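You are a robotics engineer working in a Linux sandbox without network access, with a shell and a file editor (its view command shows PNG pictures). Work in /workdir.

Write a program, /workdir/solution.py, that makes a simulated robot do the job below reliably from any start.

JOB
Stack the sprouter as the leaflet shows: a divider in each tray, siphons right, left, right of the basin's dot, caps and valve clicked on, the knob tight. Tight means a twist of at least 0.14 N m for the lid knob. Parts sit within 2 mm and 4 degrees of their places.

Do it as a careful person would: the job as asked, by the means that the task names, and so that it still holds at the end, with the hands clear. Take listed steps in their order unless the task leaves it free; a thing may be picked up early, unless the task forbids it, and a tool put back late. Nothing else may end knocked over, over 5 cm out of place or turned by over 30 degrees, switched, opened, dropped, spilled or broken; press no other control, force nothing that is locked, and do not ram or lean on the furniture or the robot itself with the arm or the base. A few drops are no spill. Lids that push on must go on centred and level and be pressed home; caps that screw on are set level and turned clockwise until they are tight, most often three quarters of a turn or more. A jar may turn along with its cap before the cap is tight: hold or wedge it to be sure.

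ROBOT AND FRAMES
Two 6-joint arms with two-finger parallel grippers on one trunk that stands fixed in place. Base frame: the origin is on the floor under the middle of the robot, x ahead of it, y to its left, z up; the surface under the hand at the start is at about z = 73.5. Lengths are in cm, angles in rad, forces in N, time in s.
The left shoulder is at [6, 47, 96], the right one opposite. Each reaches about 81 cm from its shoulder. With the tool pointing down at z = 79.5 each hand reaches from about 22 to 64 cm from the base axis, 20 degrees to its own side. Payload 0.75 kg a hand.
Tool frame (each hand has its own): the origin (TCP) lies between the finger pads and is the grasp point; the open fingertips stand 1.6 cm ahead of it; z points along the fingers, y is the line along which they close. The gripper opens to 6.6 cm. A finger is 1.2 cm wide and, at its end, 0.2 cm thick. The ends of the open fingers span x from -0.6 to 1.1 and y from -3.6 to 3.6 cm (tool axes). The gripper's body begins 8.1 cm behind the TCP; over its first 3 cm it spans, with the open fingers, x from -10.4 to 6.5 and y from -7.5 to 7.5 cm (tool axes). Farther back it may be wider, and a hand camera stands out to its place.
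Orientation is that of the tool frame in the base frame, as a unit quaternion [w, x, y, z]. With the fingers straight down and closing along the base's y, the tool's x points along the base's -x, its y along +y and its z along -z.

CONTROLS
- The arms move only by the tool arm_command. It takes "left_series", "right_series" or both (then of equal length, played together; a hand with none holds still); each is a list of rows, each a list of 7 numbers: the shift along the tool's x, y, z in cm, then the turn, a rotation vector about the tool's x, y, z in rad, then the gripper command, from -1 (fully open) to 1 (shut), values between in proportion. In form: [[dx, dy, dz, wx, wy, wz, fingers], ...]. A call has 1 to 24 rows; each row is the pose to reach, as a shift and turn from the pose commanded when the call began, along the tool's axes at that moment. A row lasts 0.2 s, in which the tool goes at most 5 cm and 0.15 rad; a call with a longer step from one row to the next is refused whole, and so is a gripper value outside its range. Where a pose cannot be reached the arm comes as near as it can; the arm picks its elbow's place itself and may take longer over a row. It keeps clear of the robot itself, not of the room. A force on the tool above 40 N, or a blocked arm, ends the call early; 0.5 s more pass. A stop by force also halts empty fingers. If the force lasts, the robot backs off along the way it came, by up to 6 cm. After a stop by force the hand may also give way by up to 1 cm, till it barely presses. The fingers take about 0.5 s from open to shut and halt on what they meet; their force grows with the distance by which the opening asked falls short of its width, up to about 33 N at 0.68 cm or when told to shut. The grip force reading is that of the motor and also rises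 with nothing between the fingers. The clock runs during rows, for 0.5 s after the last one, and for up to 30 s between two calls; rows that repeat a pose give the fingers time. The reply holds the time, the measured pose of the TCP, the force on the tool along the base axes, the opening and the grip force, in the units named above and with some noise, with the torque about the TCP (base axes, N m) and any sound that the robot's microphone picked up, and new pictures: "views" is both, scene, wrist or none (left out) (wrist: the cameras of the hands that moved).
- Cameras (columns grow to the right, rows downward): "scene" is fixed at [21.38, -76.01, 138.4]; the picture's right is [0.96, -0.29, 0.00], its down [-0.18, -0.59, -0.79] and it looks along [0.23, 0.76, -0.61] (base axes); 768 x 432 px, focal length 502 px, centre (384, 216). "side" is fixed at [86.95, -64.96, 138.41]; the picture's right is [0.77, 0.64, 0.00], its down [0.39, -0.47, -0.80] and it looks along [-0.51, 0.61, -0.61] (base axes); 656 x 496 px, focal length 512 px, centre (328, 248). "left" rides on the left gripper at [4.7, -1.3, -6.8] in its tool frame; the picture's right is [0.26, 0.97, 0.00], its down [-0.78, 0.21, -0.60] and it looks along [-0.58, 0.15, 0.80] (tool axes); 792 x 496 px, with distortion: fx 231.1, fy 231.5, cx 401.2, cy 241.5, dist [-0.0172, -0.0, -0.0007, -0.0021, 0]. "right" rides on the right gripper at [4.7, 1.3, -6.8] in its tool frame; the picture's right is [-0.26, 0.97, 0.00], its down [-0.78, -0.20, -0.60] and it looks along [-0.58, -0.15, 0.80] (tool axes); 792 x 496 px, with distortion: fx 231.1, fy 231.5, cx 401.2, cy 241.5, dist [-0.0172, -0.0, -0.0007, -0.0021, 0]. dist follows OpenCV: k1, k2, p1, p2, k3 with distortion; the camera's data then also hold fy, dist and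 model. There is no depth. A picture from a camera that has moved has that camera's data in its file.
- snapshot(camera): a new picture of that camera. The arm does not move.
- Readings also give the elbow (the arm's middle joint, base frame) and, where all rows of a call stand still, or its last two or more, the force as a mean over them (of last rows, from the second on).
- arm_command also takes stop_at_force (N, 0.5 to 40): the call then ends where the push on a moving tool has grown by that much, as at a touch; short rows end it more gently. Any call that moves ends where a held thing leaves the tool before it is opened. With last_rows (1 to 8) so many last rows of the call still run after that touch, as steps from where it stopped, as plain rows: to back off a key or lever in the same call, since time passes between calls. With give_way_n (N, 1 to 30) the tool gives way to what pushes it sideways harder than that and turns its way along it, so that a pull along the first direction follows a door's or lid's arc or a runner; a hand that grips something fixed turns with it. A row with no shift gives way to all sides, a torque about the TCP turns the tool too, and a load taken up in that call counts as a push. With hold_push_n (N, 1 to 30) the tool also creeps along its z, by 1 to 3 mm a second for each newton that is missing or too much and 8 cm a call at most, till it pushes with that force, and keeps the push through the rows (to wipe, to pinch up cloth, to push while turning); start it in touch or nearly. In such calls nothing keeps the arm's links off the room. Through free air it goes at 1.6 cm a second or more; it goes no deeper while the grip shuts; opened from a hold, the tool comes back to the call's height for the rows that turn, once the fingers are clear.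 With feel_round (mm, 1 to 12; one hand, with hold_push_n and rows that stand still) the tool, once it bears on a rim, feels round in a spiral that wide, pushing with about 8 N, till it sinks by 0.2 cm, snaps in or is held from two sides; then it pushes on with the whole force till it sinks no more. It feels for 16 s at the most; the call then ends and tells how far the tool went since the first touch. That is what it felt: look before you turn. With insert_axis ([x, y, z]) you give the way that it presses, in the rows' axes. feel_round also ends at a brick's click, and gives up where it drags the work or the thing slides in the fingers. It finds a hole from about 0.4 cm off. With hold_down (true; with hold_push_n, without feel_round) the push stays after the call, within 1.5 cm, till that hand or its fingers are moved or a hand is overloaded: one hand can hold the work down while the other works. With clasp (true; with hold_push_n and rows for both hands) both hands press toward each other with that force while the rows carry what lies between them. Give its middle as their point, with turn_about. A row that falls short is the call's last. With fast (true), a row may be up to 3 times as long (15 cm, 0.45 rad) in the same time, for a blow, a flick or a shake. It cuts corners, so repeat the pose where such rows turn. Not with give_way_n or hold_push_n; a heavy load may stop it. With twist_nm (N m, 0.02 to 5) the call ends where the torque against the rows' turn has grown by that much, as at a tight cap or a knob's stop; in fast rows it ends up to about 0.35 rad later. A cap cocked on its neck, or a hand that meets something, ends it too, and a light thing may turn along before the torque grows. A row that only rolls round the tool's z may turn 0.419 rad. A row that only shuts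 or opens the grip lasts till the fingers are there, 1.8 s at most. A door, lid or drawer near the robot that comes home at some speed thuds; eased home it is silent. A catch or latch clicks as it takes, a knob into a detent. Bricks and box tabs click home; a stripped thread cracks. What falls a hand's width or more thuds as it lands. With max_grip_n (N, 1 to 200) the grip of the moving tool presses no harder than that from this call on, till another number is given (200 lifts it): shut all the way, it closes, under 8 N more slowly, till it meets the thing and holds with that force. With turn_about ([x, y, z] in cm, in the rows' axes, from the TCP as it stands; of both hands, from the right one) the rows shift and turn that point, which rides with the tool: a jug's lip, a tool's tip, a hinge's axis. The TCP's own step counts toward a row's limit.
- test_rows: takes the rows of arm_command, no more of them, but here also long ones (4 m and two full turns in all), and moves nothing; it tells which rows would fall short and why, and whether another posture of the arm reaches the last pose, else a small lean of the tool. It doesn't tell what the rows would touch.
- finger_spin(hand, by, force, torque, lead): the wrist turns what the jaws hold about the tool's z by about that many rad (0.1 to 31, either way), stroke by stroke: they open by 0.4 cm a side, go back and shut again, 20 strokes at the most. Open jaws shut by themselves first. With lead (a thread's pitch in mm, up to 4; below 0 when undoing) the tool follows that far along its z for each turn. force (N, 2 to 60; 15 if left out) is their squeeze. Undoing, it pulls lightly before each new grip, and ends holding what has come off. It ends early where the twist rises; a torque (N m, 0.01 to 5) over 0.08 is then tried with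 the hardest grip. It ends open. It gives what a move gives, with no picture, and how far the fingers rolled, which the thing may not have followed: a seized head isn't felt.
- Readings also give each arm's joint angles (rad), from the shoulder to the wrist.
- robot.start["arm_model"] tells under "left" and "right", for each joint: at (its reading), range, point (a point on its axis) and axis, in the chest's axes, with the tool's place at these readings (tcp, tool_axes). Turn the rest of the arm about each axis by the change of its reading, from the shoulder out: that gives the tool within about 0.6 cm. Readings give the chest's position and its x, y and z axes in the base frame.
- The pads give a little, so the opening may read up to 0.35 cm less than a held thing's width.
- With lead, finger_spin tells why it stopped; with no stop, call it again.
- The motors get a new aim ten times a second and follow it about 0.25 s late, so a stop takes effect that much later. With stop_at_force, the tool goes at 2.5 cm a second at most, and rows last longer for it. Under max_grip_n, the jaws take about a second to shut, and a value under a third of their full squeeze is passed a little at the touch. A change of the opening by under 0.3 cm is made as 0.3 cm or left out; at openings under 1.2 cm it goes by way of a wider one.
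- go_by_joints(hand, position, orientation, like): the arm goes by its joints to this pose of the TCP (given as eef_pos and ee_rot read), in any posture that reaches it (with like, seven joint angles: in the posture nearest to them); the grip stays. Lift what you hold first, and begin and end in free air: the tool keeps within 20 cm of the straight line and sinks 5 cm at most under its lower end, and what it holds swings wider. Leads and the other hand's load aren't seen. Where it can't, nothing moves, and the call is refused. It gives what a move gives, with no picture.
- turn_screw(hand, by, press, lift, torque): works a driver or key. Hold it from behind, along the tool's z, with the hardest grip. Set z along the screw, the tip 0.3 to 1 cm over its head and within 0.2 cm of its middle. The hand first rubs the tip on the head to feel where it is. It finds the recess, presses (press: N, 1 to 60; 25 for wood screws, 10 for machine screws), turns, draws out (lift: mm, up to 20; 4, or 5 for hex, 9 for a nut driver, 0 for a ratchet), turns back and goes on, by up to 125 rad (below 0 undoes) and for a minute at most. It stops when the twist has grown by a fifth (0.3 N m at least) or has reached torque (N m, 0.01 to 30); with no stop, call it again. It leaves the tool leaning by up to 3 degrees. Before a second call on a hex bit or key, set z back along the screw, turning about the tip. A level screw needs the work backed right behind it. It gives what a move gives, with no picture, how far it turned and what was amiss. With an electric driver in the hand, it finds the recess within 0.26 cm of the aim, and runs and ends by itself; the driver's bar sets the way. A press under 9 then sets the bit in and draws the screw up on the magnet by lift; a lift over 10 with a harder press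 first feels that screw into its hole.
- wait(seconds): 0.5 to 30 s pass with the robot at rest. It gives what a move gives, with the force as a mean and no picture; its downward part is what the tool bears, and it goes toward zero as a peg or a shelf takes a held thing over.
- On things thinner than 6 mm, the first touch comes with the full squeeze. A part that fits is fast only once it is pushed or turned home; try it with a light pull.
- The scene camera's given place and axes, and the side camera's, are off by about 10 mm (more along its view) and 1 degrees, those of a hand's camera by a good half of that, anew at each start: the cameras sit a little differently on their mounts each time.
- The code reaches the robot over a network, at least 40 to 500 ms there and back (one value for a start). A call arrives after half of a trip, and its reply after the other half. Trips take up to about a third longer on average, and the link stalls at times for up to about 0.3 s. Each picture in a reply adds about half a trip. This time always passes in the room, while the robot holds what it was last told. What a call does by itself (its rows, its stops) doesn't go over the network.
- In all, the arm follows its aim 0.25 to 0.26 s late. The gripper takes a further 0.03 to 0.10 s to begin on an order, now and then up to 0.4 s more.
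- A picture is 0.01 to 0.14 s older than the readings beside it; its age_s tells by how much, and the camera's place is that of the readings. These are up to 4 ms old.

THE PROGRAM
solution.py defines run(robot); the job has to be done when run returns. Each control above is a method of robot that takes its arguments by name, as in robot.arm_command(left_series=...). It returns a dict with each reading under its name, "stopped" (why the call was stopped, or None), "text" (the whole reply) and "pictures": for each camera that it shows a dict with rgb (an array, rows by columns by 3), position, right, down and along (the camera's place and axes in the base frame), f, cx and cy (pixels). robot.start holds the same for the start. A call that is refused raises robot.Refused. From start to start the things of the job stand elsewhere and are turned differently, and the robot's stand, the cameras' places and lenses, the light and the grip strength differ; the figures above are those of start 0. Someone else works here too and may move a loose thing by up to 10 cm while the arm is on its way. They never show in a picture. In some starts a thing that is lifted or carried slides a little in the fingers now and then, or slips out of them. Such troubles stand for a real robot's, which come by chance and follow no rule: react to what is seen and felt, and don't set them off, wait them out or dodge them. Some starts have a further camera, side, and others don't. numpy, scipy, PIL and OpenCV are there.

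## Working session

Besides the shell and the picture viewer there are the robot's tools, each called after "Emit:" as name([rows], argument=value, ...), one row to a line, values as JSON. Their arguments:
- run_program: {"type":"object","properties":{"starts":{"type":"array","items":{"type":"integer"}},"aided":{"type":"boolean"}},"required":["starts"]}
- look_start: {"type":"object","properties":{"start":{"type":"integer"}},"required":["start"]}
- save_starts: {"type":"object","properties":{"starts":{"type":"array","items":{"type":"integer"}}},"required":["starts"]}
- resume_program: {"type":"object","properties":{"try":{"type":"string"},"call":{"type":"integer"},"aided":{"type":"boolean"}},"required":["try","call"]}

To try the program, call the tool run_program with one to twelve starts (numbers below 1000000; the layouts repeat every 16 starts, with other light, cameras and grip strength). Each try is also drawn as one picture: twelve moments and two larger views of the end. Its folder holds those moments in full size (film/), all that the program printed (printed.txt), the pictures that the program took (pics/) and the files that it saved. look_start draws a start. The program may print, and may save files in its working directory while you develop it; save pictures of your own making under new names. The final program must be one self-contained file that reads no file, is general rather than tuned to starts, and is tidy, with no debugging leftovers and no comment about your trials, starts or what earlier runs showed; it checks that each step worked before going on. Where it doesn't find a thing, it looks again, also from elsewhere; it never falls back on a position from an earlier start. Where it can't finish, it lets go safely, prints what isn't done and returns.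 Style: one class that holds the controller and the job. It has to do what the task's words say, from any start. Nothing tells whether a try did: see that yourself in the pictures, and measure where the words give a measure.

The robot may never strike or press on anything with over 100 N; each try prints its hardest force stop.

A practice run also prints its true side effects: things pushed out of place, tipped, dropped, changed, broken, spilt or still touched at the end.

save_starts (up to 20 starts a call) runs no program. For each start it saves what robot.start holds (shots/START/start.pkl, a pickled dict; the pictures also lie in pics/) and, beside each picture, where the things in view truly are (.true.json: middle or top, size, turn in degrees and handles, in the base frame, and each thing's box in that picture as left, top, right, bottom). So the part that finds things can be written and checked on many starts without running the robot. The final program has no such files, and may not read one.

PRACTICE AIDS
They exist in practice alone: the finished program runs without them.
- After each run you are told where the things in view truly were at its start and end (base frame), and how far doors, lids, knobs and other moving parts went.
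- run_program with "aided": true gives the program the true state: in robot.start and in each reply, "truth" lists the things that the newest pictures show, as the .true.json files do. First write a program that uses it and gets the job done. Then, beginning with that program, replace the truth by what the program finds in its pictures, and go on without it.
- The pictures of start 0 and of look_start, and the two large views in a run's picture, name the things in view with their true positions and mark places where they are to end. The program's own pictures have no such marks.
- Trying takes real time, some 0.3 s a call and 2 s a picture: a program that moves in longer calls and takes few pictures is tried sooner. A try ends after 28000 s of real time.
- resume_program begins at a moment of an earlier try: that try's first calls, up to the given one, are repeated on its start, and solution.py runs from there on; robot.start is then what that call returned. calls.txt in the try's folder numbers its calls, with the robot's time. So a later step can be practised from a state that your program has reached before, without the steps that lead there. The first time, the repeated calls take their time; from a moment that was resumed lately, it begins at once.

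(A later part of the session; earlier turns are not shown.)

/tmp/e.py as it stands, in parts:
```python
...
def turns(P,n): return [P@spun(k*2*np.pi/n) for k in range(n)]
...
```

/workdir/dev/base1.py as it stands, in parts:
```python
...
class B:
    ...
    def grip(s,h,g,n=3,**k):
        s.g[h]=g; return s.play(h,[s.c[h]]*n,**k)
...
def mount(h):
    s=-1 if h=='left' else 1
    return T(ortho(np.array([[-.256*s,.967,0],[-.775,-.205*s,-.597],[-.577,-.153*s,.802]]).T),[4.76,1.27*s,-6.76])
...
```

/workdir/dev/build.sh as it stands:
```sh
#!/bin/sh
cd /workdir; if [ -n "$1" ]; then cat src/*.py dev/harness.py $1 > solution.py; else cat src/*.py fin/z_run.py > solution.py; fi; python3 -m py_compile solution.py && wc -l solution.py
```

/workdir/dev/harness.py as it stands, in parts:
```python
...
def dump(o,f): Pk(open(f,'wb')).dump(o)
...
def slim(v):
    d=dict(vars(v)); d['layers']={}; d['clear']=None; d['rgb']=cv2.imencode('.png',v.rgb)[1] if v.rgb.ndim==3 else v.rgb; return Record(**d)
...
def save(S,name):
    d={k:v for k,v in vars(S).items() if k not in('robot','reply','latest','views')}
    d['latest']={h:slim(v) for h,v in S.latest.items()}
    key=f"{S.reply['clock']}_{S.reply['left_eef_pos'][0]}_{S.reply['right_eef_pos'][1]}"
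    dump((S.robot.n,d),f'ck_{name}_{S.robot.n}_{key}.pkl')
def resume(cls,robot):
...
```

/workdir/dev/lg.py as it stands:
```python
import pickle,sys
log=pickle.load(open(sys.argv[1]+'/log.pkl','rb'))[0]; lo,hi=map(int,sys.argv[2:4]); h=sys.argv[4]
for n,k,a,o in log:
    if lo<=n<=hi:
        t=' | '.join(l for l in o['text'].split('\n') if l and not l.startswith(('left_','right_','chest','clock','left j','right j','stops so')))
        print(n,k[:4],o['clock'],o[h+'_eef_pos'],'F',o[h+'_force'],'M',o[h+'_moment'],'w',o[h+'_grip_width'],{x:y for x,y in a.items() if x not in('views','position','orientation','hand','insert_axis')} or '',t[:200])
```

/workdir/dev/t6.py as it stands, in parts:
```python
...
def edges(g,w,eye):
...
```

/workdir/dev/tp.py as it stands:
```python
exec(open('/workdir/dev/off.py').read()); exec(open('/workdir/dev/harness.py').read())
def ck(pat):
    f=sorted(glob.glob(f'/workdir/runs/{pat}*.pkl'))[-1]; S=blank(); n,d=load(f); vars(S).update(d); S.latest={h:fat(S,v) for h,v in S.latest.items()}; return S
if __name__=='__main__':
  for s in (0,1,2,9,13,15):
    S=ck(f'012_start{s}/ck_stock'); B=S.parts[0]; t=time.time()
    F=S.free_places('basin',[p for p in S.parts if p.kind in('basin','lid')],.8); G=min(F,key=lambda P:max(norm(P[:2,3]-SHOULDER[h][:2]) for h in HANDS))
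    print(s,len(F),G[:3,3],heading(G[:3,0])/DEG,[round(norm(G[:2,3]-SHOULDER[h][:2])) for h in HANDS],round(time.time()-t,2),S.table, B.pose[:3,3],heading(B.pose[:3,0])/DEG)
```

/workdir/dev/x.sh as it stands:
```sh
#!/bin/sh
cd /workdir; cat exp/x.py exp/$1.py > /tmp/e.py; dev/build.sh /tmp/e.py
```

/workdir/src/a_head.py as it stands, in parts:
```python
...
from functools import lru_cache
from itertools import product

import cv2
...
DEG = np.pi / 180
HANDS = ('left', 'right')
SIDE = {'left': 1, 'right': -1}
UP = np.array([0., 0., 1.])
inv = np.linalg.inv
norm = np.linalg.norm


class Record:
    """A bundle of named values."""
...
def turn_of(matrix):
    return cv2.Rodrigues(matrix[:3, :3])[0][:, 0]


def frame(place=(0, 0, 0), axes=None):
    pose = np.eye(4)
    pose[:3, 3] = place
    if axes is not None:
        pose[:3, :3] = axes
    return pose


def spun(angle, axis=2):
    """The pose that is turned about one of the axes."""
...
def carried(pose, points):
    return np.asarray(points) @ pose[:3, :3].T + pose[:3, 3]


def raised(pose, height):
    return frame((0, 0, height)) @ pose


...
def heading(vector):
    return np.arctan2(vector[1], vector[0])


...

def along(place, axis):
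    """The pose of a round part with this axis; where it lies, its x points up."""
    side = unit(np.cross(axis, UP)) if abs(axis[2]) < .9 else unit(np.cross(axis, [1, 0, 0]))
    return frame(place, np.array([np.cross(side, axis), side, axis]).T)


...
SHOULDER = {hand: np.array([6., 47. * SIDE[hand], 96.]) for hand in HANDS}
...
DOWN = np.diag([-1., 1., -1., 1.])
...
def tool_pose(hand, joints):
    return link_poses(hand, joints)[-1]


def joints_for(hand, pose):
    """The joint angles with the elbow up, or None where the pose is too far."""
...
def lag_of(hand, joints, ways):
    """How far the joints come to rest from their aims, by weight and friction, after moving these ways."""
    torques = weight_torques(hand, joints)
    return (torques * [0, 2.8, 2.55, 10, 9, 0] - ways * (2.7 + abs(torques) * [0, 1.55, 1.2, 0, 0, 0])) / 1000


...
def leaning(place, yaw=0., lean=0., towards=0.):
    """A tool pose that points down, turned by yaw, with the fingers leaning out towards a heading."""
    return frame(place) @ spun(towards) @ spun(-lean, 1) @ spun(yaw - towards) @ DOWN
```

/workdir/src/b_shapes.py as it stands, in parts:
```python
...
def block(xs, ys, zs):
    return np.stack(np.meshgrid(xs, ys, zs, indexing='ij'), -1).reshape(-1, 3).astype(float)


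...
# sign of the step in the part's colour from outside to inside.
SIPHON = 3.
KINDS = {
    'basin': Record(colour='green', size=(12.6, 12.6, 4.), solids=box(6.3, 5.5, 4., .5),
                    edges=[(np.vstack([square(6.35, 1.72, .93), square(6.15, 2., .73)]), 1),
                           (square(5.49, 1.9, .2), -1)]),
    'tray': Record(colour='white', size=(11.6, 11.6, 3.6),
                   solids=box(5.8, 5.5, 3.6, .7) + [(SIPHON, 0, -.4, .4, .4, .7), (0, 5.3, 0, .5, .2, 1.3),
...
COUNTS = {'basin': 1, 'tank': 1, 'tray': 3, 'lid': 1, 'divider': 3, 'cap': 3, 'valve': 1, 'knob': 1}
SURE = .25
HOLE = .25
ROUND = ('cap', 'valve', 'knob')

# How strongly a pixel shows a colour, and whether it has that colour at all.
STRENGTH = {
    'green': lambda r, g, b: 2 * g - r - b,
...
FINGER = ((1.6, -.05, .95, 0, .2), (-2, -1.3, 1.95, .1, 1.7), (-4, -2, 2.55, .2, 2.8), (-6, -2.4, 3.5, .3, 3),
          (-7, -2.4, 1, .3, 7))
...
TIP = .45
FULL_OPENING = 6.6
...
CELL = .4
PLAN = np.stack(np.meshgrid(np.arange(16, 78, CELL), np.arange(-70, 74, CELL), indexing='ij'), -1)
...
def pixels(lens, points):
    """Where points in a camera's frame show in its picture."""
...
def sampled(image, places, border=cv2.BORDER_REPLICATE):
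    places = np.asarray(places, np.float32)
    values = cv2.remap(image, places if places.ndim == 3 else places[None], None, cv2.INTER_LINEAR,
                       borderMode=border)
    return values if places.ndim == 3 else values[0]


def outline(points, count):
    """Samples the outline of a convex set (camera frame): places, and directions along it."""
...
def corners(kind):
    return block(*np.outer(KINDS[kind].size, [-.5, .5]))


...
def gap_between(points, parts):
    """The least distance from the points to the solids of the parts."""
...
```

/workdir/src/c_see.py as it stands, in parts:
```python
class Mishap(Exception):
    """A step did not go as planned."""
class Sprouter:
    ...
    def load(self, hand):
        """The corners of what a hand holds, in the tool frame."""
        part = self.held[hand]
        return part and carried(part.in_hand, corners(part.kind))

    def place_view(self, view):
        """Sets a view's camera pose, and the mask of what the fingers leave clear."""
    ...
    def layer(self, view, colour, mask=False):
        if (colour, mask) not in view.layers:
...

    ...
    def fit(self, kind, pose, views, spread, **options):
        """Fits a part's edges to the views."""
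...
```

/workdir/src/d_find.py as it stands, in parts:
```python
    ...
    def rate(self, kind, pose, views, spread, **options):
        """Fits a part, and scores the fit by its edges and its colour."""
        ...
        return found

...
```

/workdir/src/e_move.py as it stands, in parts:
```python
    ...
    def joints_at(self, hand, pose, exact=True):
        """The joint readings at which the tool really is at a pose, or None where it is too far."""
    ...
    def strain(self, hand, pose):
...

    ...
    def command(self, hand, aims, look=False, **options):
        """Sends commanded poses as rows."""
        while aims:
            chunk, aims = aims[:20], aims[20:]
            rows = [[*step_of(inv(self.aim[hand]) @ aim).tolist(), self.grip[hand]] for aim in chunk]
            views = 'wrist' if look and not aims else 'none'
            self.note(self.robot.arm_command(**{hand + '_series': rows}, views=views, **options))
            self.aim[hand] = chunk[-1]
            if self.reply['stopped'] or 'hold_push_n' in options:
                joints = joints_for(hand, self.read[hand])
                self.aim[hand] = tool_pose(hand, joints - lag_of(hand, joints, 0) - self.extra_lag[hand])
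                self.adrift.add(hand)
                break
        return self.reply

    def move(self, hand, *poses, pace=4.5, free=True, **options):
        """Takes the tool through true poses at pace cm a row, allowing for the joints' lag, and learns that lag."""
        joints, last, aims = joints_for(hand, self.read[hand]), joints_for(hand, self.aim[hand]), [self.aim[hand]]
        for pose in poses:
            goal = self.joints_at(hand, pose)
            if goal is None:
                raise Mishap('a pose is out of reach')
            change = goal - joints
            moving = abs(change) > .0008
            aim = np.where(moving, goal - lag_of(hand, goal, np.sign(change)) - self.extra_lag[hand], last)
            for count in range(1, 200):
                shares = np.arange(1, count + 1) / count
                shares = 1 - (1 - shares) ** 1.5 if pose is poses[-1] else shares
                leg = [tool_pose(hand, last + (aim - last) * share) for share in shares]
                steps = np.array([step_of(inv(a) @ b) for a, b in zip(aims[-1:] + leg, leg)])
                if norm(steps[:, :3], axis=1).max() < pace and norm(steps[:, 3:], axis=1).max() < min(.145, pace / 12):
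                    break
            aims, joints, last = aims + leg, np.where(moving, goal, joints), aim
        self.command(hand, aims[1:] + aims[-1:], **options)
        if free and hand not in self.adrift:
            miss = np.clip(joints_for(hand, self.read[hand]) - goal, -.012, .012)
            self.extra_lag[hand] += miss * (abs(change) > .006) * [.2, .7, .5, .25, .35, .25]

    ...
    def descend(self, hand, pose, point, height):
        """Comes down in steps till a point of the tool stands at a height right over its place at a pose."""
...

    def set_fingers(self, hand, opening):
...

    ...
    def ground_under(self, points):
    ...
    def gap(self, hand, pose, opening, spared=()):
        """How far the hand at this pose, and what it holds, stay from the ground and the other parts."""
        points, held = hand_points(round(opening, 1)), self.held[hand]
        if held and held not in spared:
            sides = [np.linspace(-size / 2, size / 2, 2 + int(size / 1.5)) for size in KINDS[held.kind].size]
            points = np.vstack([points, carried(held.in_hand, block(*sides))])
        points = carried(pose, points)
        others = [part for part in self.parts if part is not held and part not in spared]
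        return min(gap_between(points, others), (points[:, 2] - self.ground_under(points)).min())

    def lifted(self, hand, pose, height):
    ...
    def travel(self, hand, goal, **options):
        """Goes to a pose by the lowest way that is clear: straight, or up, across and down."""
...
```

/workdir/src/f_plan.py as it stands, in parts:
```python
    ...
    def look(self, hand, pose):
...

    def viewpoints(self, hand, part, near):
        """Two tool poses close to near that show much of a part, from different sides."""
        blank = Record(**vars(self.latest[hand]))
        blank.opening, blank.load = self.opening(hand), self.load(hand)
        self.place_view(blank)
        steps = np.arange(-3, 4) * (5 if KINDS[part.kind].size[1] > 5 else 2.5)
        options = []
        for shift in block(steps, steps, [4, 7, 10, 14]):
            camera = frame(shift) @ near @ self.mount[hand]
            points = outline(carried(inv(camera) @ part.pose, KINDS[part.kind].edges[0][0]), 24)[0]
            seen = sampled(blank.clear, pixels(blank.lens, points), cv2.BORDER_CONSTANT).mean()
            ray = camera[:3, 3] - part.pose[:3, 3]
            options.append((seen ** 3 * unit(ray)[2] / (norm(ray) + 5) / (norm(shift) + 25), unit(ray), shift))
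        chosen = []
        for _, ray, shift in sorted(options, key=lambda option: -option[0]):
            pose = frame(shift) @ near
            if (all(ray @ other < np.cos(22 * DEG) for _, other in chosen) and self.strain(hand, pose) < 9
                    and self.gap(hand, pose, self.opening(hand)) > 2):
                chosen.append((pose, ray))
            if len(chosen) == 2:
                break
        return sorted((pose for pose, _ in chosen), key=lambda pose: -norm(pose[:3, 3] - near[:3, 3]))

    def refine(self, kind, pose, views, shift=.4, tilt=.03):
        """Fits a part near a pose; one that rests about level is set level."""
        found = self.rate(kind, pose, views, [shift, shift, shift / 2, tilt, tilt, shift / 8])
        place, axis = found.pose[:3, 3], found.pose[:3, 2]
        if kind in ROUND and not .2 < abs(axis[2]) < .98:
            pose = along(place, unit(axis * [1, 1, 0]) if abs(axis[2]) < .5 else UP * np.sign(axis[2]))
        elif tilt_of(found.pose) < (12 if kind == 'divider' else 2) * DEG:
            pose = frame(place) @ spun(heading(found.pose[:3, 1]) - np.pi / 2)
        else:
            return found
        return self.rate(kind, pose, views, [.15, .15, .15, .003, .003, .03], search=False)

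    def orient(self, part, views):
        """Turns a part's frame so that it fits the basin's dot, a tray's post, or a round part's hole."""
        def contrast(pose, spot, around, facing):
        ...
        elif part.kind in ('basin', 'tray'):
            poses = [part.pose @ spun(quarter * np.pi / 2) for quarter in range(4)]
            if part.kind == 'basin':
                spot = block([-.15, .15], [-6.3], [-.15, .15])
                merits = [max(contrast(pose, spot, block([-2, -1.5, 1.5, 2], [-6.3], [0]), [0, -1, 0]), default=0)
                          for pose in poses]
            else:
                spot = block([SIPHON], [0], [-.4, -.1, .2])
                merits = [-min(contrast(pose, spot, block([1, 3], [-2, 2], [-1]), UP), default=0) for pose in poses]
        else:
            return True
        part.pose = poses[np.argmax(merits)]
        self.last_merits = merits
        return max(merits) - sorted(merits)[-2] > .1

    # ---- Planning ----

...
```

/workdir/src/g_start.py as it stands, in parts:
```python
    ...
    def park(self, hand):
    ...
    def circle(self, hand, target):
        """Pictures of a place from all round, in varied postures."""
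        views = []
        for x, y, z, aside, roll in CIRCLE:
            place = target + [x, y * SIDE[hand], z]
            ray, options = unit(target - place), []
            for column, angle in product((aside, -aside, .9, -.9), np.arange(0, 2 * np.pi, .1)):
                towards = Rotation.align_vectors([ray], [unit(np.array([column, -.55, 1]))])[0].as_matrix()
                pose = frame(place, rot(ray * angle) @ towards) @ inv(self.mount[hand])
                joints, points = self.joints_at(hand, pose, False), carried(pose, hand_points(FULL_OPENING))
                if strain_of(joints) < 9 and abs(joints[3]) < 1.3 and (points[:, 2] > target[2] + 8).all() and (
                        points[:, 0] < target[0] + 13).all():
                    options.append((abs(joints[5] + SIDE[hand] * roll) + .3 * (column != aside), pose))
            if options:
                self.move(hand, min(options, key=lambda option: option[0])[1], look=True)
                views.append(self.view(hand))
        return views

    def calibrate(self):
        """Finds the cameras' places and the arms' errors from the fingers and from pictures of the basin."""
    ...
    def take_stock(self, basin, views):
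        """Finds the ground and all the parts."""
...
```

View /workdir/v/a.png

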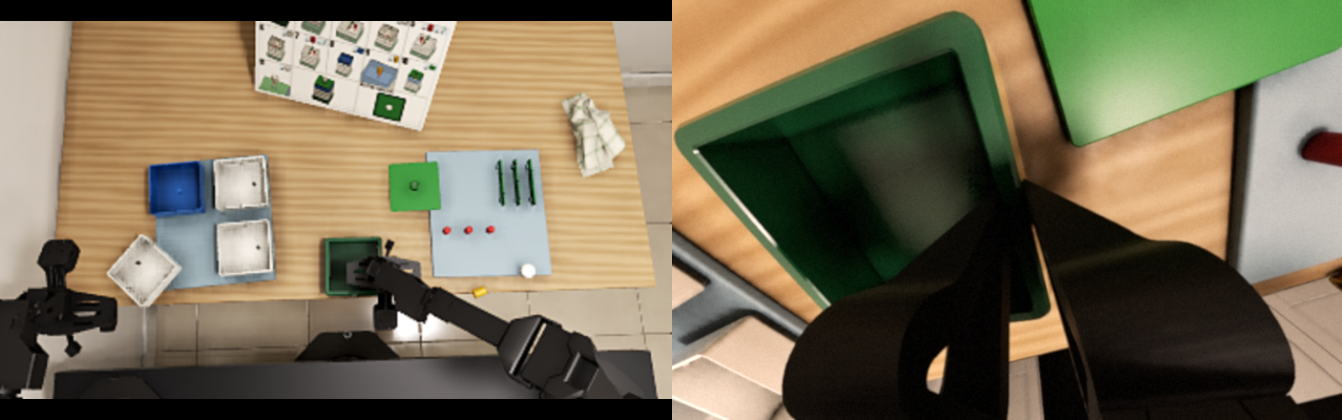

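```bash
cd /workdir
python3 - <<'EOF'
def sub(f,a,b):
    s=open(f).read(); assert a in s,(f,a); open(f,'w').write(s.replace(a,b))
sub('src/b_shapes.py',"SIPHON = 3.","SIPHON = 2.8")
sub('src/b_shapes.py',"ROUND = ('cap', 'valve', 'knob')\n","ROUND = ('cap', 'valve', 'knob')\nBOXES = ('basin', 'tray', 'tank')\nLEANS = (0, 12, -12, 24, -24, 36, -36)\n")
sub('src/e_move.py','''            if self.reply['stopped'] or 'hold_push_n' in options:
                joints = joints_for(hand, self.read[hand])
                self.aim[hand] = tool_pose(hand, joints - lag_of(hand, joints, 0) - self.extra_lag[hand])
                self.adrift.add(hand)
                break
''','''            if self.reply['stopped'] or 'hold_push_n' in options:
                self.aim[hand] = self.read[hand]
                self.adrift.add(hand)
                break
''')
sub('src/e_move.py','''        self.command(hand, aims[1:] + aims[-1:], **options)
''','''        self.command(hand, aims[1:] + aims[-1:], **options)
        if self.reply['stopped'] and free:
            raise Mishap('the arm met something')
''')
sub('src/e_move.py','''        return min(gap_between(points, others), (points[:, 2] - self.ground_under(points)).min())
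''','''        return min(gap_between(points, others), (points[:, 2] - self.ground_under(points) + grazing).min())
''')
sub('src/e_move.py','''        points = carried(pose, points)
        others''','''        points, grazing = carried(pose, points), .5 * (points[:, 2] > .7)
        others''')
sub('src/a_head.py','''def along(place, axis):''','''def turns(pose, count):
    return [pose @ spun(2 * np.pi * index / count) for index in range(count)]


def along(place, axis):''')
s=open('src/f_plan.py').read()
s=s[:s.index('    # ---- Planning ----')]+'''    def peek(self, hand, part):
        """Pictures of both ends of a round part that lies."""
        place, views, blank = part.pose[:3, 3], [], self.blank(hand)
        for end in (1, -1):
            options, joints = [], joints_for(hand, self.read[hand])
            for height, yaw, lean in product((11, 14, 17), np.arange(0, 360, 30) * DEG, (0, 20 * DEG)):
                pose = leaning((0, 0, 0), yaw, lean, heading(place - SHOULDER[hand]))
                pose = frame(place + height * (UP + end * part.pose[:3, 2]) - (pose @ self.mount[hand])[:3, 3]) @ pose
                if self.strain(hand, pose) < 9 and self.seen_share(blank, pose, part) == 1:
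                    effort = abs(self.joints_at(hand, pose, False) - joints).sum()
                    options.append((height + effort + self.strain(hand, pose), pose))
            poses = (pose for _, pose in sorted(options, key=first) if self.gap(hand, pose, self.opening(hand)) > 1.5)
            views += [self.look(hand, pose) for pose in islice(poses, 1)]
        return views

    # ---- Planning ----

    @staticmethod
    def grasps(kind, hand, leans):
        """The ways to hold a part: the tool's pose in the part's frame, the opening to come with, and a cost."""
        def hold(point, yaw, lean, depth):
            return frame(point) @ spun(yaw * DEG) @ spun(lean * DEG, 1) @ DOWN @ frame((-TIP, 0, depth - FINGER[0][0]))

        size = KINDS[kind].size
        if kind in BOXES:
            wall, flip = KINDS[kind].solids[0][0], 180 * (hand == 'left')
            return [Record(pose=spun(side * np.pi / 2) @ hold((offset, wall, size[2] / 2 - 1), flip, lean, .9),
                           opening=2.8, cost=(lean / 20) ** 2 + abs(offset) / 3)
                    for side, offset, lean in product(range(4), (0, 2, -2), leans)
                    if kind != 'tray' or offset or side % 2]
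        if kind == 'divider':
            return [Record(pose=hold((0, offset, .3), yaw, lean, .7), opening=2., cost=(lean / 20) ** 2 + abs(offset) / 2)
                    for yaw, offset, lean in product((90, 270), (0, 1.5, -1.5), leans)]
        if kind == 'lid':
            return [Record(pose=hold((0, 0, .1), yaw, lean, .6), opening=3.8, cost=(lean / 20) ** 2)
                    for yaw, lean in product(range(0, 360, 30), leans)]
        if leans is LEANS:
            height = {'cap': .3, 'valve': .6, 'knob': .7}[kind]
            return [Record(pose=hold((0, 0, height), 0, lean, .6), opening=size[0] + 1.8, cost=(lean / 20) ** 2)
                    for lean in leans]
        return [Record(pose=hold((0, 0, 0), yaw, sign * lean, size[0] / 2 - .5), opening=size[0] + 1.8,
                       cost=((lean - leans[0]) / 20) ** 2)
                for (yaw, sign), lean in product(((0, 1), (180, -1)), leans)]

    def plan(self, part, goals, leans=LEANS, hands=HANDS):
        """The easiest hand, grasp and goal with which the part can be both taken and set down, or None."""
        def easiest(poses):
            tools = [(pose @ grasp.pose, pose) for pose in poses]
            options = [(self.strain(hand, raised(tool, 4)), tool, pose) for tool, pose in tools if tool[2, 2] < -.55]
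            for cost, tool, pose in sorted(options, key=first):
                if cost + self.strain(hand, tool) < np.inf and all(
                        self.gap(hand, raised(tool, height), grasp.opening, [part]) > .2 for height in (0, 2)):
                    return cost, pose
            return np.inf, None

        starts = turns(part.pose, 12) if part.kind in ROUND and abs(part.pose[2, 2]) > .7 else [part.pose]
        options = [(grasp.cost, hand, grasp) for hand in hands for grasp in self.grasps(part.kind, hand, leans)]
        best, least = None, np.inf
        for cost, hand, grasp in sorted(options, key=first):
            if cost < least:
                taking, start = easiest(starts)
                setting, goal = easiest(goals) if cost + taking / 2 < least else (np.inf, None)
                if cost + taking / 2 + setting < least:
                    best, least = Record(hand=hand, grasp=grasp, start=start, goal=goal), cost + taking / 2 + setting
        return best
'''
open('src/f_plan.py','w').write(s)
sub('src/f_plan.py','''    def viewpoints(self, hand, part, near):
        """Two tool poses close to near that show much of a part, from different sides."""
        blank = Record(**vars(self.latest[hand]))
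        blank.opening, blank.load = self.opening(hand), self.load(hand)
        self.place_view(blank)
        steps = np.arange(-3, 4) * (5 if KINDS[part.kind].size[1] > 5 else 2.5)
        options = []
        for shift in block(steps, steps, [4, 7, 10, 14]):
            camera = frame(shift) @ near @ self.mount[hand]
            points = outline(carried(inv(camera) @ part.pose, KINDS[part.kind].edges[0][0]), 24)[0]
            seen = sampled(blank.clear, pixels(blank.lens, points), cv2.BORDER_CONSTANT).mean()
            ray = camera[:3, 3] - part.pose[:3, 3]
''','''    def blank(self, hand):
        """A view that tells what the fingers and their load will leave clear."""
        blank = Record(**vars(self.latest[hand]))
        blank.opening, blank.load = FULL_OPENING * (1 - self.grip[hand]) / 2, self.load(hand)
        if self.held[hand]:
            blank.opening = self.opening(hand)
        self.place_view(blank)
        return blank

    def seen_share(self, blank, pose, part):
        """How much of a part's outline the camera would see with the tool at a pose."""
        points = carried(inv(pose @ self.mount[blank.hand]) @ part.pose, KINDS[part.kind].edges[0][0])
        return sampled(blank.clear, pixels(blank.lens, outline(points, 24)[0]), cv2.BORDER_CONSTANT).mean()

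    def viewpoints(self, hand, part, near):
        """Two tool poses close to near that show much of a part, from different sides."""
        steps = np.arange(-3, 4) * (5 if KINDS[part.kind].size[1] > 5 else 2.5)
        blank, options = self.blank(hand), []
        for shift in block(steps, steps, [4, 7, 10, 14]):
            seen = self.seen_share(blank, frame(shift) @ near, part)
            ray = (near @ self.mount[hand])[:3, 3] + shift - part.pose[:3, 3]
''')
sub('src/f_plan.py',"sorted(options, key=lambda option: -option[0])","sorted(options, key=first, reverse=True)")
sub('src/f_plan.py',"and self.gap(hand, pose, self.opening(hand)) > 2):","and self.gap(hand, pose, blank.opening) > 2):")
sub('src/f_plan.py',"self.gap(hand, pose, self.opening(hand)) > 1.5)","self.gap(hand, pose, blank.opening) > 1.5)")
sub('src/f_plan.py',"merits = [-min(contrast(pose, spot, block([1, 3], [-2, 2], [-1]), UP), default=0) for pose in poses]","merits = [-np.median(contrast(pose, spot, block([1, 3], [-2, 2], [-1]), UP) or 0) for pose in poses]")
sub('src/g_start.py',"min(options, key=lambda option: option[0])[1]","min(options, key=first)[1]")
sub('src/a_head.py',"from itertools import product\n","from itertools import islice, product\nfrom operator import itemgetter\n")
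sub('src/a_head.py',"norm = np.linalg.norm\n","norm = np.linalg.norm\nfirst = itemgetter(0)\n")
EOF
cat > src/h_handle.py <<'EOF'

    # ---- Handling ----

    def use(self, hand):
        """Gets the other arm out of the way, and opens the empty fingers."""
        other = HANDS[hand == 'left']
        if abs(self.read[other][1, 3]) < 40 or self.read[other][2, 3] < 97:
            self.park(other)
        if not self.held[hand]:
            self.grip[hand] = -1.

    def place_part(self, part, pose):
        """Notes where a part is; the stack moves as one."""
        shift = pose @ inv(part.pose)
        for member in self.stack if part in self.stack else [part]:
            member.pose = shift @ member.pose

    def measure(self, hand, part, near):
        """Looks at a part from two sides, close to a tool pose."""
        views = [self.look(hand, pose) for pose in self.viewpoints(hand, part, near)]
        if not views:
            raise Mishap(f'no view of the {part.kind}')
        return self.refine(part.kind, part.pose, views), views

    def locate(self, hand, part, near):
        """Measures a part's pose."""
        found, views = self.measure(hand, part, near)
        if found.score < SURE:
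            raise Mishap(f'the {part.kind} is not where it was')
        self.place_part(part, found.pose)
        return views

    def grab(self, part, plan):
        """Shuts the fingers on a part, after a last look."""
        hand, part.pose = plan.hand, plan.start
        goal = part.pose @ plan.grasp.pose
        self.grip[hand] = 1 - 2 * plan.grasp.opening / FULL_OPENING
        self.travel(hand, raised(goal, 5))
        self.move(hand, raised(goal, 2.6), pace=1, look=True)
        found = self.refine(part.kind, part.pose, [self.view(hand)], .25, .01)
        if found.support < SURE or norm(found.pose[:2, 3] - part.pose[:2, 3]) > .4:
            raise Mishap(f'the {part.kind} has moved')
        self.move(hand, goal, pace=1)
        self.set_fingers(hand, 0)
        part.in_hand, part.width = inv(self.pose(hand)) @ part.pose, self.opening(hand)
        self.held[hand] = part

    def take(self, part, goals, leans=LEANS):
        """Measures and grips a part so that it can be brought to one of the goals."""
        plan = self.plan(part, goals, leans)
        if plan:
            self.use(plan.hand)
            self.orient(part, self.locate(plan.hand, part, plan.start @ plan.grasp.pose)) if part.kind == 'tray' else self.locate(plan.hand, part, plan.start @ plan.grasp.pose)
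            plan = self.plan(part, goals, leans, [plan.hand])
        if not plan:
            raise Mishap(f'no way to take the {part.kind}')
        self.grab(part, plan)
        return plan

    def lift(self, hand):
        self.move(hand, raised(self.pose(hand), .3), raised(self.pose(hand), 4), pace=1.2, look=True)
        self.check_hold(hand)

    def check_hold(self, hand):
        """Makes sure that the part is still between the fingers, and measures how it sits there."""
        part, view = self.held[hand], self.view(hand)
        if self.opening(hand) < max(.1, part.width - .3):
            raise Mishap(f'the {part.kind} is not in the hand')
        view.load = None
        self.place_view(view)
        if part.kind in ROUND:
            view.clear |= np.uint8(cv2.dilate(self.layer(view, KINDS[part.kind].colour, True), np.ones((9, 9))))
        found = self.fit(part.kind, view.tool @ part.in_hand, [view], [.2, .06, .2, .02, .03, .02], axes=view.tool[:3, :3])
        self.last_hold = found
        if found.support > SURE:
            part.in_hand = inv(view.tool) @ found.pose

    def let_go(self, hand, extra=1.2):
        part = self.held[hand]
        part.pose = self.pose(hand) @ part.in_hand
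        self.set_fingers(hand, self.opening(hand) + extra)
        self.held[hand] = None
        self.move(hand, raised(self.pose(hand), .3), raised(self.pose(hand), 5), pace=1.5, free=False)

    def set_down(self, hand, goal):
        """Sets the held part down at a pose on the ground."""
        part = self.held[hand]
        tool = goal @ inv(part.in_hand)
        self.travel(hand, raised(tool, 3))
        self.move(hand, raised(tool, 1), pace=1)
        self.move(hand, raised(tool, -.3), pace=1, free=False)
        self.let_go(hand)
        part.pose = frame(part.pose[:3, 3] * [1, 1, 0] + goal[2, 3] * UP, goal[:3, :3])

    # ---- Making room ----

    def free_places(self, kind, spared, margin):
        """Level poses on even ground where a part of this kind has room."""
        size = KINDS[kind].size
        taken = np.uint8(self.top < 1) | np.uint8(self.ground > 1.01)
        taken |= np.uint8(cv2.morphologyEx(self.ground, cv2.MORPH_GRADIENT, np.ones((2, 2))) > .5)
        for part in self.parts:
            if part not in spared:
                cells = (carried(part.pose, corners(part.kind))[:, 1::-1] - PLAN[0, 0, ::-1]) / CELL
                cv2.fillConvexPoly(taken, cv2.convexHull(cells.round().astype(np.int32)), 1)
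        offsets = np.arange(-30, 31) * CELL
        grid, poses = block(offsets, offsets, [0]).reshape(61, 61, 3), []
        for yaw in np.array([0] if kind in ROUND else [0, -8, 8, -16, 16]) * DEG:
            kernel = np.uint8((abs(carried(spun(-yaw), grid)[..., :2]) < size[1] / 2 + margin).all(2))
            free = cv2.dilate(taken, kernel, borderValue=1)[::2, ::2] == 0
            poses += [frame((*place, self.table + ground + size[2] / 2)) @ spun(yaw)
                      for place, ground in zip(PLAN[::2, ::2][free], self.ground[::2, ::2][free])]
        return poses

    def places_for(self, part, keep_off):
        """A few free places near a part, in easy reach and well away from the places to keep off."""
        def cost(pose):
            reach = min(norm(pose[:2, 3] - shoulder[:2]) for shoulder in SHOULDER.values())
            crowding = max(0, ROOM - norm(keep_off - pose[:2, 3], axis=1).min())
            return norm(pose[:2, 3] - part.pose[:2, 3]) + 2 * max(0, abs(reach - 42) - 7) + 20 * crowding

        places = []
        for pose in sorted(self.free_places(part.kind, [part], 2.5 if part.kind in ROUND else 1), key=cost):
            if len(places) < 5 and all(norm(pose[:2, 3] - other[:2, 3]) > 4 for other in places):
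                places.append(pose)
        return places

    def nearest_hand(self, part):
        return min(HANDS, key=lambda hand: norm(part.pose[:2, 3] - SHOULDER[hand][:2]))

    def set_aside(self, part, keep_off):
        """Stands a part upright on a free place; a round one is turned over, a quarter at a time."""
        size = KINDS[part.kind].size
        for _ in range(4):
            hand, places = self.nearest_hand(part), self.places_for(part, keep_off)
            upright = [pose for place in places for pose in turns(place, 12 if part.kind in ROUND else 4)]
            lying = [along(pose[:3, 3] - (size[2] - size[0]) / 2 * UP, pose[:3, 0]) for pose in upright]
            lying = [pose for pose in lying if part.kind in ROUND and any(
                self.strain(hand, pose @ grasp.pose) < 1 for grasp in self.grasps(part.kind, hand, (45,)))]
            if abs(part.pose[2, 2]) < .7:
                self.use(hand)
                views = self.peek(hand, part)
                found = self.refine(part.kind, part.pose, views)
                if found.score < SURE:
                    raise Mishap(f'the {part.kind} is not where it was')
                part.pose = found.pose
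                self.orient(part, views)
                ways = [(upright, (45, 41, 49)), (lying, (90, 70, 110))]
            else:
                ways = [(upright, LEANS)] if part.pose[2, 2] > 0 else [(lying, (135, 131, 139))]
            goals, leans = next((way for way in ways[:-1] if self.plan(part, *way)), ways[-1])
            plan = self.take(part, goals, leans)
            self.lift(plan.hand)
            self.set_down(plan.hand, plan.goal)
            if goals is upright:
                return
        raise Mishap(f'the {part.kind} is not upright')
EOF
sed -i 's/^SURE = .25/ROOM = 18\nSURE = .25/' src/b_shapes.py
cat > /tmp/t.py <<'EOF'
exec(open('/workdir/dev/tp.py').read().split("if __name__")[0])
for s in (0,1,2,9,13,15):
    S=ck(f'012_start{s}/ck_stock'); B=S.parts[0]; t=time.time(); 
    for h in HANDS: S.read[h]=leaning((28, 45 * SIDE[h], 102))
    F=S.free_places('basin',[p for p in S.parts if p.kind in('basin','lid')],.8); G=min(F,key=lambda P:max(norm(P[:2,3]-SHOULDER[h][:2]) for h in HANDS)); B.pose=G
    for part in S.parts:
        if part.kind in ROUND and part.pose[2,2]<.7:
            t=time.time(); size=KINDS[part.kind].size; hand='right'; places=S.places_for(part,G[None,:2,3]); P0=part.pose
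            upright = [pose for place in places for pose in turns(place, 12)]
            lying = [along(pose[:3, 3] - (size[2] - size[0]) / 2 * UP, pose[:3, 0]) for pose in upright]
            lying = [pose for pose in lying if any(S.strain(hand, pose @ grasp.pose) < 1 for grasp in S.grasps(part.kind, hand, (45,)))]
            o=[]
            for sg in (1,-1):
                part.pose=along(P0[:3,3],sg*P0[:3,2])
                for g,l in ([(upright,(45,41,49)),(lying,(90,70,110))] if abs(P0[2,2])<.7 else [(lying,(135,131,139))] if part.pose[2,2]<0 else []):
                    p=S.plan(part,g,l); o.append(p and p.hand[0]+str(p.goal[:2,3].round()))
            part.pose=P0; print(s,part.kind,P0[:3,3],P0[:3,2],len(lying),o,round(time.time()-t,1))
EOF
python3 /tmp/t.py
```

```text
0 cap [ 39.92 -20.74  75.29] [-0.98 -0.19 -0.02] 36 [None, 'r[ 46. -26.]', None, 'r[ 46. -26.]'] 0.1
0 valve [ 29.75 -20.25  74.54] [-0.97 -0.26 -0.01] 37 [None, 'r[ 41. -34.]', None, 'r[ 41. -34.]'] 0.1
1 valve [ 32.06 -11.5   75.45] [-0.84  0.55  0.01] 44 ['r[ 38. -33.]', 'r[ 34. -22.]', None, 'r[ 34. -22.]'] 0.1
2 valve [ 30.71 -29.26  74.4 ] [ 0.34 -0.94 -0.03] 45 ['r[ 41. -41.]', 'r[ 40. -37.]', 'r[ 38. -29.]', 'r[ 40. -37.]'] 0.1
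9 cap [ 33.02 -23.82  75.45] [ 0.03  1.   -0.07] 43 ['r[ 37. -26.]', 'r[ 44. -28.]', 'r[ 37. -26.]', 'r[ 44. -28.]'] 0.1
9 cap [ 37.02 -20.75  75.44] [-0.42  0.91  0.04] 42 ['r[ 38. -26.]', 'r[ 42. -27.]', 'r[ 38. -26.]', 'r[ 42. -27.]'] 0.1
9 cap [ 40.07 -32.42  75.44] [-0.35 -0.94  0.01] 45 ['r[ 39. -36.]', 'r[ 39. -36.]', 'r[ 39. -36.]', 'r[ 39. -36.]'] 0.1
9 valve [ 25.87 -21.51  74.61] [ 0.29 -0.96 -0.03] 41 [None, 'r[ 42. -27.]', 'r[ 38. -26.]', 'r[ 42. -27.]'] 0.1
13 cap [ 41.2  -13.65  75.24] [-0.85 -0.52 -0.05] 35 [None, 'r[ 37. -20.]', None, 'r[ 41. -22.]'] 0.1
13 valve [ 37.15 -10.03  75.58] [ 0.24 -0.97 -0.06] 34 ['r[ 37. -18.]', 'r[ 46. -17.]', 'r[ 43. -25.]', 'r[ 46. -17.]'] 0.1
15 cap [ 43.84 -11.74  75.45] [-0.8   0.6   0.04] 36 ['r[ 42. -28.]', 'r[ 42. -28.]', 'r[ 37. -24.]', 'r[ 42. -28.]'] 0.1
15 cap [ 40.29 -20.11  75.45] [ 0.92 -0.4  -0.04] 40 [None, 'r[ 46. -21.]', 'r[ 37. -25.]', 'r[ 46. -21.]'] 0.1
15 valve [ 30.31 -13.86  75.36] [-0.02  0.04 -1.  ] 39 ['r[ 35. -24.]'] 0.1
```

```bash
cd /workdir; cat >> src/b_shapes.py <<'EOF'
# The leaflet's steps: a part, its place in the frame of the last tier, and the side of a tray's siphon.
STEPS = (('tray', (0, 0, 3.3), 1), ('cap', (SIPHON, 0, -.2), 0), ('divider', (0, 0, -.1), 0),
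         ('tray', (0, 0, 3.1), -1), ('cap', (SIPHON, 0, -.2), 0), ('divider', (0, 0, -.1), 0),
         ('tray', (0, 0, 3.1), 1), ('cap', (SIPHON, 0, -.2), 0), ('divider', (0, 0, -.1), 0),
         ('tank', (0, 0, 3.6), 0), ('valve', (0, 0, -.2), 0), ('lid', (0, 0, 3.45), 0), ('knob', (0, 0, 2.), 0))
# How far over its place a part is still clear of what it goes into or onto.
HOVER = {'tray': 1., 'tank': 1., 'lid': 1., 'divider': 3.4, 'cap': 2., 'valve': 2.8, 'knob': 1.6}
TIERS = (*BOXES, 'lid')
EOF
cat > src/i_job.py <<'EOF'

    # ---- The job ----

    def loose(self, *kinds):
        return [part for part in self.parts if part.kind in kinds and part not in self.stack]

    def way_for(self, basin, spot):
        """The freest way on which to slide the basin to a spot, and the parts that stand in it."""
        shift, turn = spot[:3, 3] - basin.pose[:3, 3], turn_of(spot @ inv(basin.pose))[2]
        sides = np.linspace(-7, 7, 15)
        footprint, options = block(sides, sides, [-1.5, -.5]), []
        for across, round_ in product((1, 2, 4), (1, .5, 3)):
            way = [frame(shift * [share, share ** across, 0]) @ basin.pose @ spun(turn * share ** round_)
                   for share in np.linspace(0, 1, 9)[1:]]
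            points = np.vstack([carried(pose, footprint) for pose in way])
            blockers = [part for part in self.parts if part is not basin and gap_between(points, [part]) < .3]
            options.append(((self.ground_under(points) - self.table).sum() + 10 * len(blockers), way, blockers))
        return min(options, key=first)[1:]

    def slide_basin(self):
        """Draws the heavy basin along the table to where both arms can work over it."""
        basin, = self.loose('basin')
        spots = [pose for pose in self.free_places('basin', self.loose('basin', 'lid', *ROUND), 1) if pose[2, 3] < self.table + 2.5]
        spot = min(spots, key=lambda pose: max(norm(pose[:2, 3] - shoulder[:2]) for shoulder in SHOULDER.values()))
        spot = max(turns(spot, 4), key=lambda pose: pose[:3, 0] @ basin.pose[:3, 0])
        way, blockers = self.way_for(basin, spot)
        for part in blockers:
            self.set_aside(part, np.array([pose[:2, 3] for pose in way]))
        hand = self.take(basin, [spot]).hand
        self.move(hand, *(raised(pose, .2) @ inv(basin.in_hand) for pose in self.way_for(basin, spot)[0]), pace=1.5, free=False)
        near = self.pose(hand)
        self.let_go(hand)
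        self.use(hand)
        basin.pose = frame(basin.pose[:3, 3] * [1, 1, 0] + spot[2, 3] * UP) @ spun(heading(basin.pose[:3, 0]))
        self.locate(hand, basin, near)
        if norm(basin.pose[:2, 3] - spot[:2, 3]) > 1.2:
            raise Mishap('the basin did not get to its spot')
        self.stack.append(basin)

    def lay_out(self):
        """Stands the round parts upright and clear of the stack."""
        spot = self.stack[0].pose[None, :2, 3]
        for part in self.loose(*ROUND):
            if part.pose[2, 2] < .7 or part.kind != 'cap' and norm(spot - part.pose[:2, 3]) < ROOM - 3:
                self.set_aside(part, spot)

    def press(self, hand, force, **options):
        """Pushes straight down, and gives the sounds of it."""
        self.command(hand, [self.aim[hand]] * 3, hold_push_n=force, insert_axis=(-self.pose(hand)[2, :3]).tolist(), **options)
        return self.reply['text']

    def add(self, kind, place, side):
        """Brings the next part to the stack."""
        base = [part for part in self.stack if part.kind in TIERS][-1]
        goals = turns(base.pose @ frame(place), 12 if kind in ROUND else 2 if kind == 'divider' else 4)
        if side:
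            goals = [max(goals, key=lambda pose: side * pose[:3, 0] @ self.stack[0].pose[:3, 0])]
        part = min(self.loose(kind), key=lambda part: norm(part.pose[:2, 3] - base.pose[:2, 3]))
        plan = self.take(part, goals)
        hand, relative = plan.hand, inv(base.pose) @ plan.goal
        self.lift(hand)
        self.locate(hand, base, plan.goal @ inv(part.in_hand))
        self.check_hold(hand)
        goal = base.pose @ relative
        tool = goal @ inv(part.in_hand)
        self.descend(hand, tool, part.in_hand[:3, 3], HOVER[kind])
        self.insert(hand, goal)
        self.let_go(hand)
        self.use(hand)
        part.pose = goal
        self.locate(hand, part, tool)
        self.stack.append(part)

    def insert(self, hand, goal):
        part = self.held[hand]
        if part.kind in ROUND:
            self.press(hand, 8 if part.kind == 'knob' else 25, feel_round=3)
        else:
            self.move(hand, raised(goal, -.4) @ inv(part.in_hand), pace=1, free=False)
EOF
python3 - <<'EOF'
def sub(f,a,b):
    s=open(f).read(); assert a in s,(f,a); open(f,'w').write(s.replace(a,b))
sub('src/h_handle.py',"""            self.orient(part, self.locate(plan.hand, part, plan.start @ plan.grasp.pose)) if part.kind == 'tray' else self.locate(plan.hand, part, plan.start @ plan.grasp.pose)
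""","""            views = self.locate(plan.hand, part, plan.start @ plan.grasp.pose)
            if part.kind == 'tray':
                self.orient(part, views)
""")
sub('src/f_plan.py',"""        found = self.rate(kind, pose, views, [shift, shift, shift / 2, tilt, tilt, shift / 8])
        place, axis = found.pose[:3, 3], found.pose[:3, 2]""","""        found = self.rate(kind, pose, views, [shift, shift, shift / 2, tilt, tilt, shift / (3 if kind in ROUND else 8)])
        place, axis = found.pose[:3, 3], found.pose[:3, 2]""")
EOF
cat > exp/x.py <<'EOF'
def six(a,b):
    return np.r_[(a[:3,3]-b[:3,3])*10,turn_of(a[:3,:3]@b[:3,:3].T)/DEG].round(1)
def f6(a,b): return ' '.join(f'{x:g}' for x in six(a,b)+0.)
MOVES=[]; DBG=open('dbg.txt','w')
class X(Sprouter):
    def p(s,*a): print(getattr(s.robot,'n',0),*a,file=DBG,flush=True)
    def move(s,h,*P,**k):
        q0=joints_for(h,s.read[h]); a0=joints_for(h,s.aim[h]); r=super().move(h,*P,**k)
        MOVES.append((s.robot.n,h,q0,a0,s.joints_at(h,P[-1]),joints_for(h,s.aim[h]),joints_for(h,s.read[h]),0,six(s.pose(h),P[-1]),s.held[h] and s.held[h].kind)); return r
    def view(s,h):
        v=super().view(h); v.n=s.robot.n; s.views.append(v); return v
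    def note(s,r):
        super().note(r)
        t=' | '.join(l for l in r['text'].split('\n') if l and not l.startswith(('left_','right_','chest','clock','left j','right j','stops so far'))) if hasattr(s,'views') else ''
        if t: s.p('  >',t.replace('; the commanded pose is now the measured one','').replace(' tool went since the first touch','')[:260])
        return r
    def refine(s,kind,pose,views,*a,**k):
        f=super().refine(kind,pose,views,*a,**k)
        for v in views: v.items=[(kind,f.pose)]
        d=six(f.pose,pose)
        if kind in ROUND: d=np.r_[d[:3],round(np.arccos(min(1,abs(f.pose[:3,2]@pose[:3,2])))/DEG,1)]
        s.p(f'  fit {kind}/{len(views)} {f.score:.2f} {f.support:.2f} seen {f.seen:.1f}:',' '.join(f'{x:g}' for x in d+0.)); return f
    def orient(s,part,views):
        a=part.pose; r=super().orient(part,views)
        if s.stack or len(views)<3: s.p('  orient',part.kind,r,np.round(getattr(s,'last_merits',0),2),'turned',round(norm(turn_of(a@inv(part.pose)))/DEG))
        return r
    def check_hold(s,h):
        part=s.held[h]; a=part.in_hand; super().check_hold(h); f=s.last_hold; del s.last_hold; s.views[-1].items=[(part.kind,f.pose)]
        s.p(f'  hold w {s.opening(h)} {f.support:.2f} seen {f.seen:.1f}:',f6(inv(s.views[-1].tool)@f.pose,a))
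    def grab(s,part,plan):
        T=plan.start@plan.grasp.pose; s.p('GRAB',part.kind,plan.hand,part.pose[:3,3].round(1),'lean',round(np.arccos(-T[2,2])/DEG),'to',plan.goal[:3,3].round(1)); super().grab(part,plan); s.p('  miss',f6(s.pose(plan.hand),T),'w',s.opening(plan.hand))
    def insert(s,h,goal):
        part=s.held[h]; s.p('  hover',f6(s.pose(h)@part.in_hand,goal)); super().insert(h,goal); s.p('  in',f6(s.pose(h)@part.in_hand,goal),'F',s.reply[h+'_force'],'w',s.opening(h))
def done(S):
    dump([slim(v) for v in S.views],'views.pkl'); dump((S.robot.log,S.mount,S.errors,S.gains),'log.pkl'); dump(MOVES,'moves.pkl')
def run(robot):
    S,res=resume(X,robot); S.views=[]
    try: job(S)
    except Exception:
        import traceback; S.p(traceback.format_exc()[-900:]); print('failed')
    finally: done(S)
EOF
cat > exp/e7.py <<'EOF'
def job(S):
    if not S.stack:
        B=S.parts[0]; B.pose=min(turns(B.pose,4),key=lambda P:P[1,0]); S.slide_basin(); save(S,'basin')
    S.lay_out(); save(S,'laid')
    for step in STEPS[len(S.stack)-1:]:
        S.add(*step); save(S,step[0]+str(len(S.stack)))
EOF
dev/x.sh e7; cat > /tmp/t.py <<'EOF'
exec(open('/workdir/dev/tp.py').read().split("if __name__")[0])
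for s in (0,1,2,9,13,15):
    self=S=ck(f'012_start{s}/ck_stock'); basin=S.parts[0]; t=time.time(); basin.pose=min(turns(basin.pose,4),key=lambda P:P[1,0])
    spots = [pose for pose in self.free_places('basin', self.loose('basin', 'lid', *ROUND), 1) if pose[2, 3] < self.table + 2.5]
    spot = min(spots, key=lambda pose: max(norm(pose[:2, 3] - shoulder[:2]) for shoulder in SHOULDER.values()))
    spot = max(turns(spot, 4), key=lambda pose: pose[:3, 0] @ basin.pose[:3, 0])
    way, blockers = self.way_for(basin, spot); p=S.plan(basin,[spot])
    print(s,spot[:3,3],heading(spot[:3,0])/DEG,way[3][:2,3],[b.kind for b in blockers],p and (p.hand,p.grasp.cost,p.grasp.pose[:3,3]),[[q[:3,3] for q in S.places_for(b,np.array([pose[:2, 3] for pose in way]))] for b in blockers],time.time()-t)
EOF
python3 /tmp/t.py
```

```text
1396 solution.py
0 [33.6  -0.4  75.67] -90.00000000000001 [41.75  1.77] ['lid'] ('left', 0.0, array([-5.9 , -0.45,  1.7 ])) [[array([ 49.6 , -24.4 ,  76.32]), array([ 53.6 , -26.  ,  76.32]), array([32.8 , 16.4 , 75.32]), array([ 41.6 , -49.2 ,  75.32]), array([ 45.6 , -50.  ,  75.32])]] 0.1408705711364746
1 [33.6   5.2  75.67] -90.00000000000001 [41.36 10.09] [] ('left', 0.0, array([-5.9 , -0.45,  1.7 ])) [] 0.07333850860595703
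2 [37.6  -0.4  75.53] -90.00000000000001 [44.49 -0.42] [] ('right', 0.36, array([ 5.9 , -0.59,  1.59])) [] 0.08772397041320801
9 [40.    0.4  75.72] -74.00000000000001 [44.09  2.49] [] ('left', 0.0, array([-5.9 , -0.45,  1.7 ])) [] 0.07525134086608887
13 [33.6   5.2  75.68] -90.00000000000001 [41.41 14.38] [] ('left', 0.0, array([ 0.45, -5.9 ,  1.7 ])) [] 0.07202696800231934
15 [33.6  -0.4  75.83] -90.00000000000001 [41.03  1.35] [] ('left', 0.0, array([ 0.45, -5.9 ,  1.7 ])) [] 0.07602667808532715
```

```bash
cd /workdir; cat > exp/e7.py <<'EOF'
def job(S):
    if not S.parts:
        S.take_stock(*S.calibrate()); del S.last_fits; save(S,'stock'); S.p('table',S.table,len(S.parts))
    if not S.stack:
        S.slide_basin(); save(S,'basin')
    S.lay_out(); save(S,'laid')
    for step in STEPS[len(S.stack)-1:]:
        S.add(*step); save(S,step[0]+str(len(S.stack)))
EOF
dev/x.sh e7
```

```text
1398 solution.py
```

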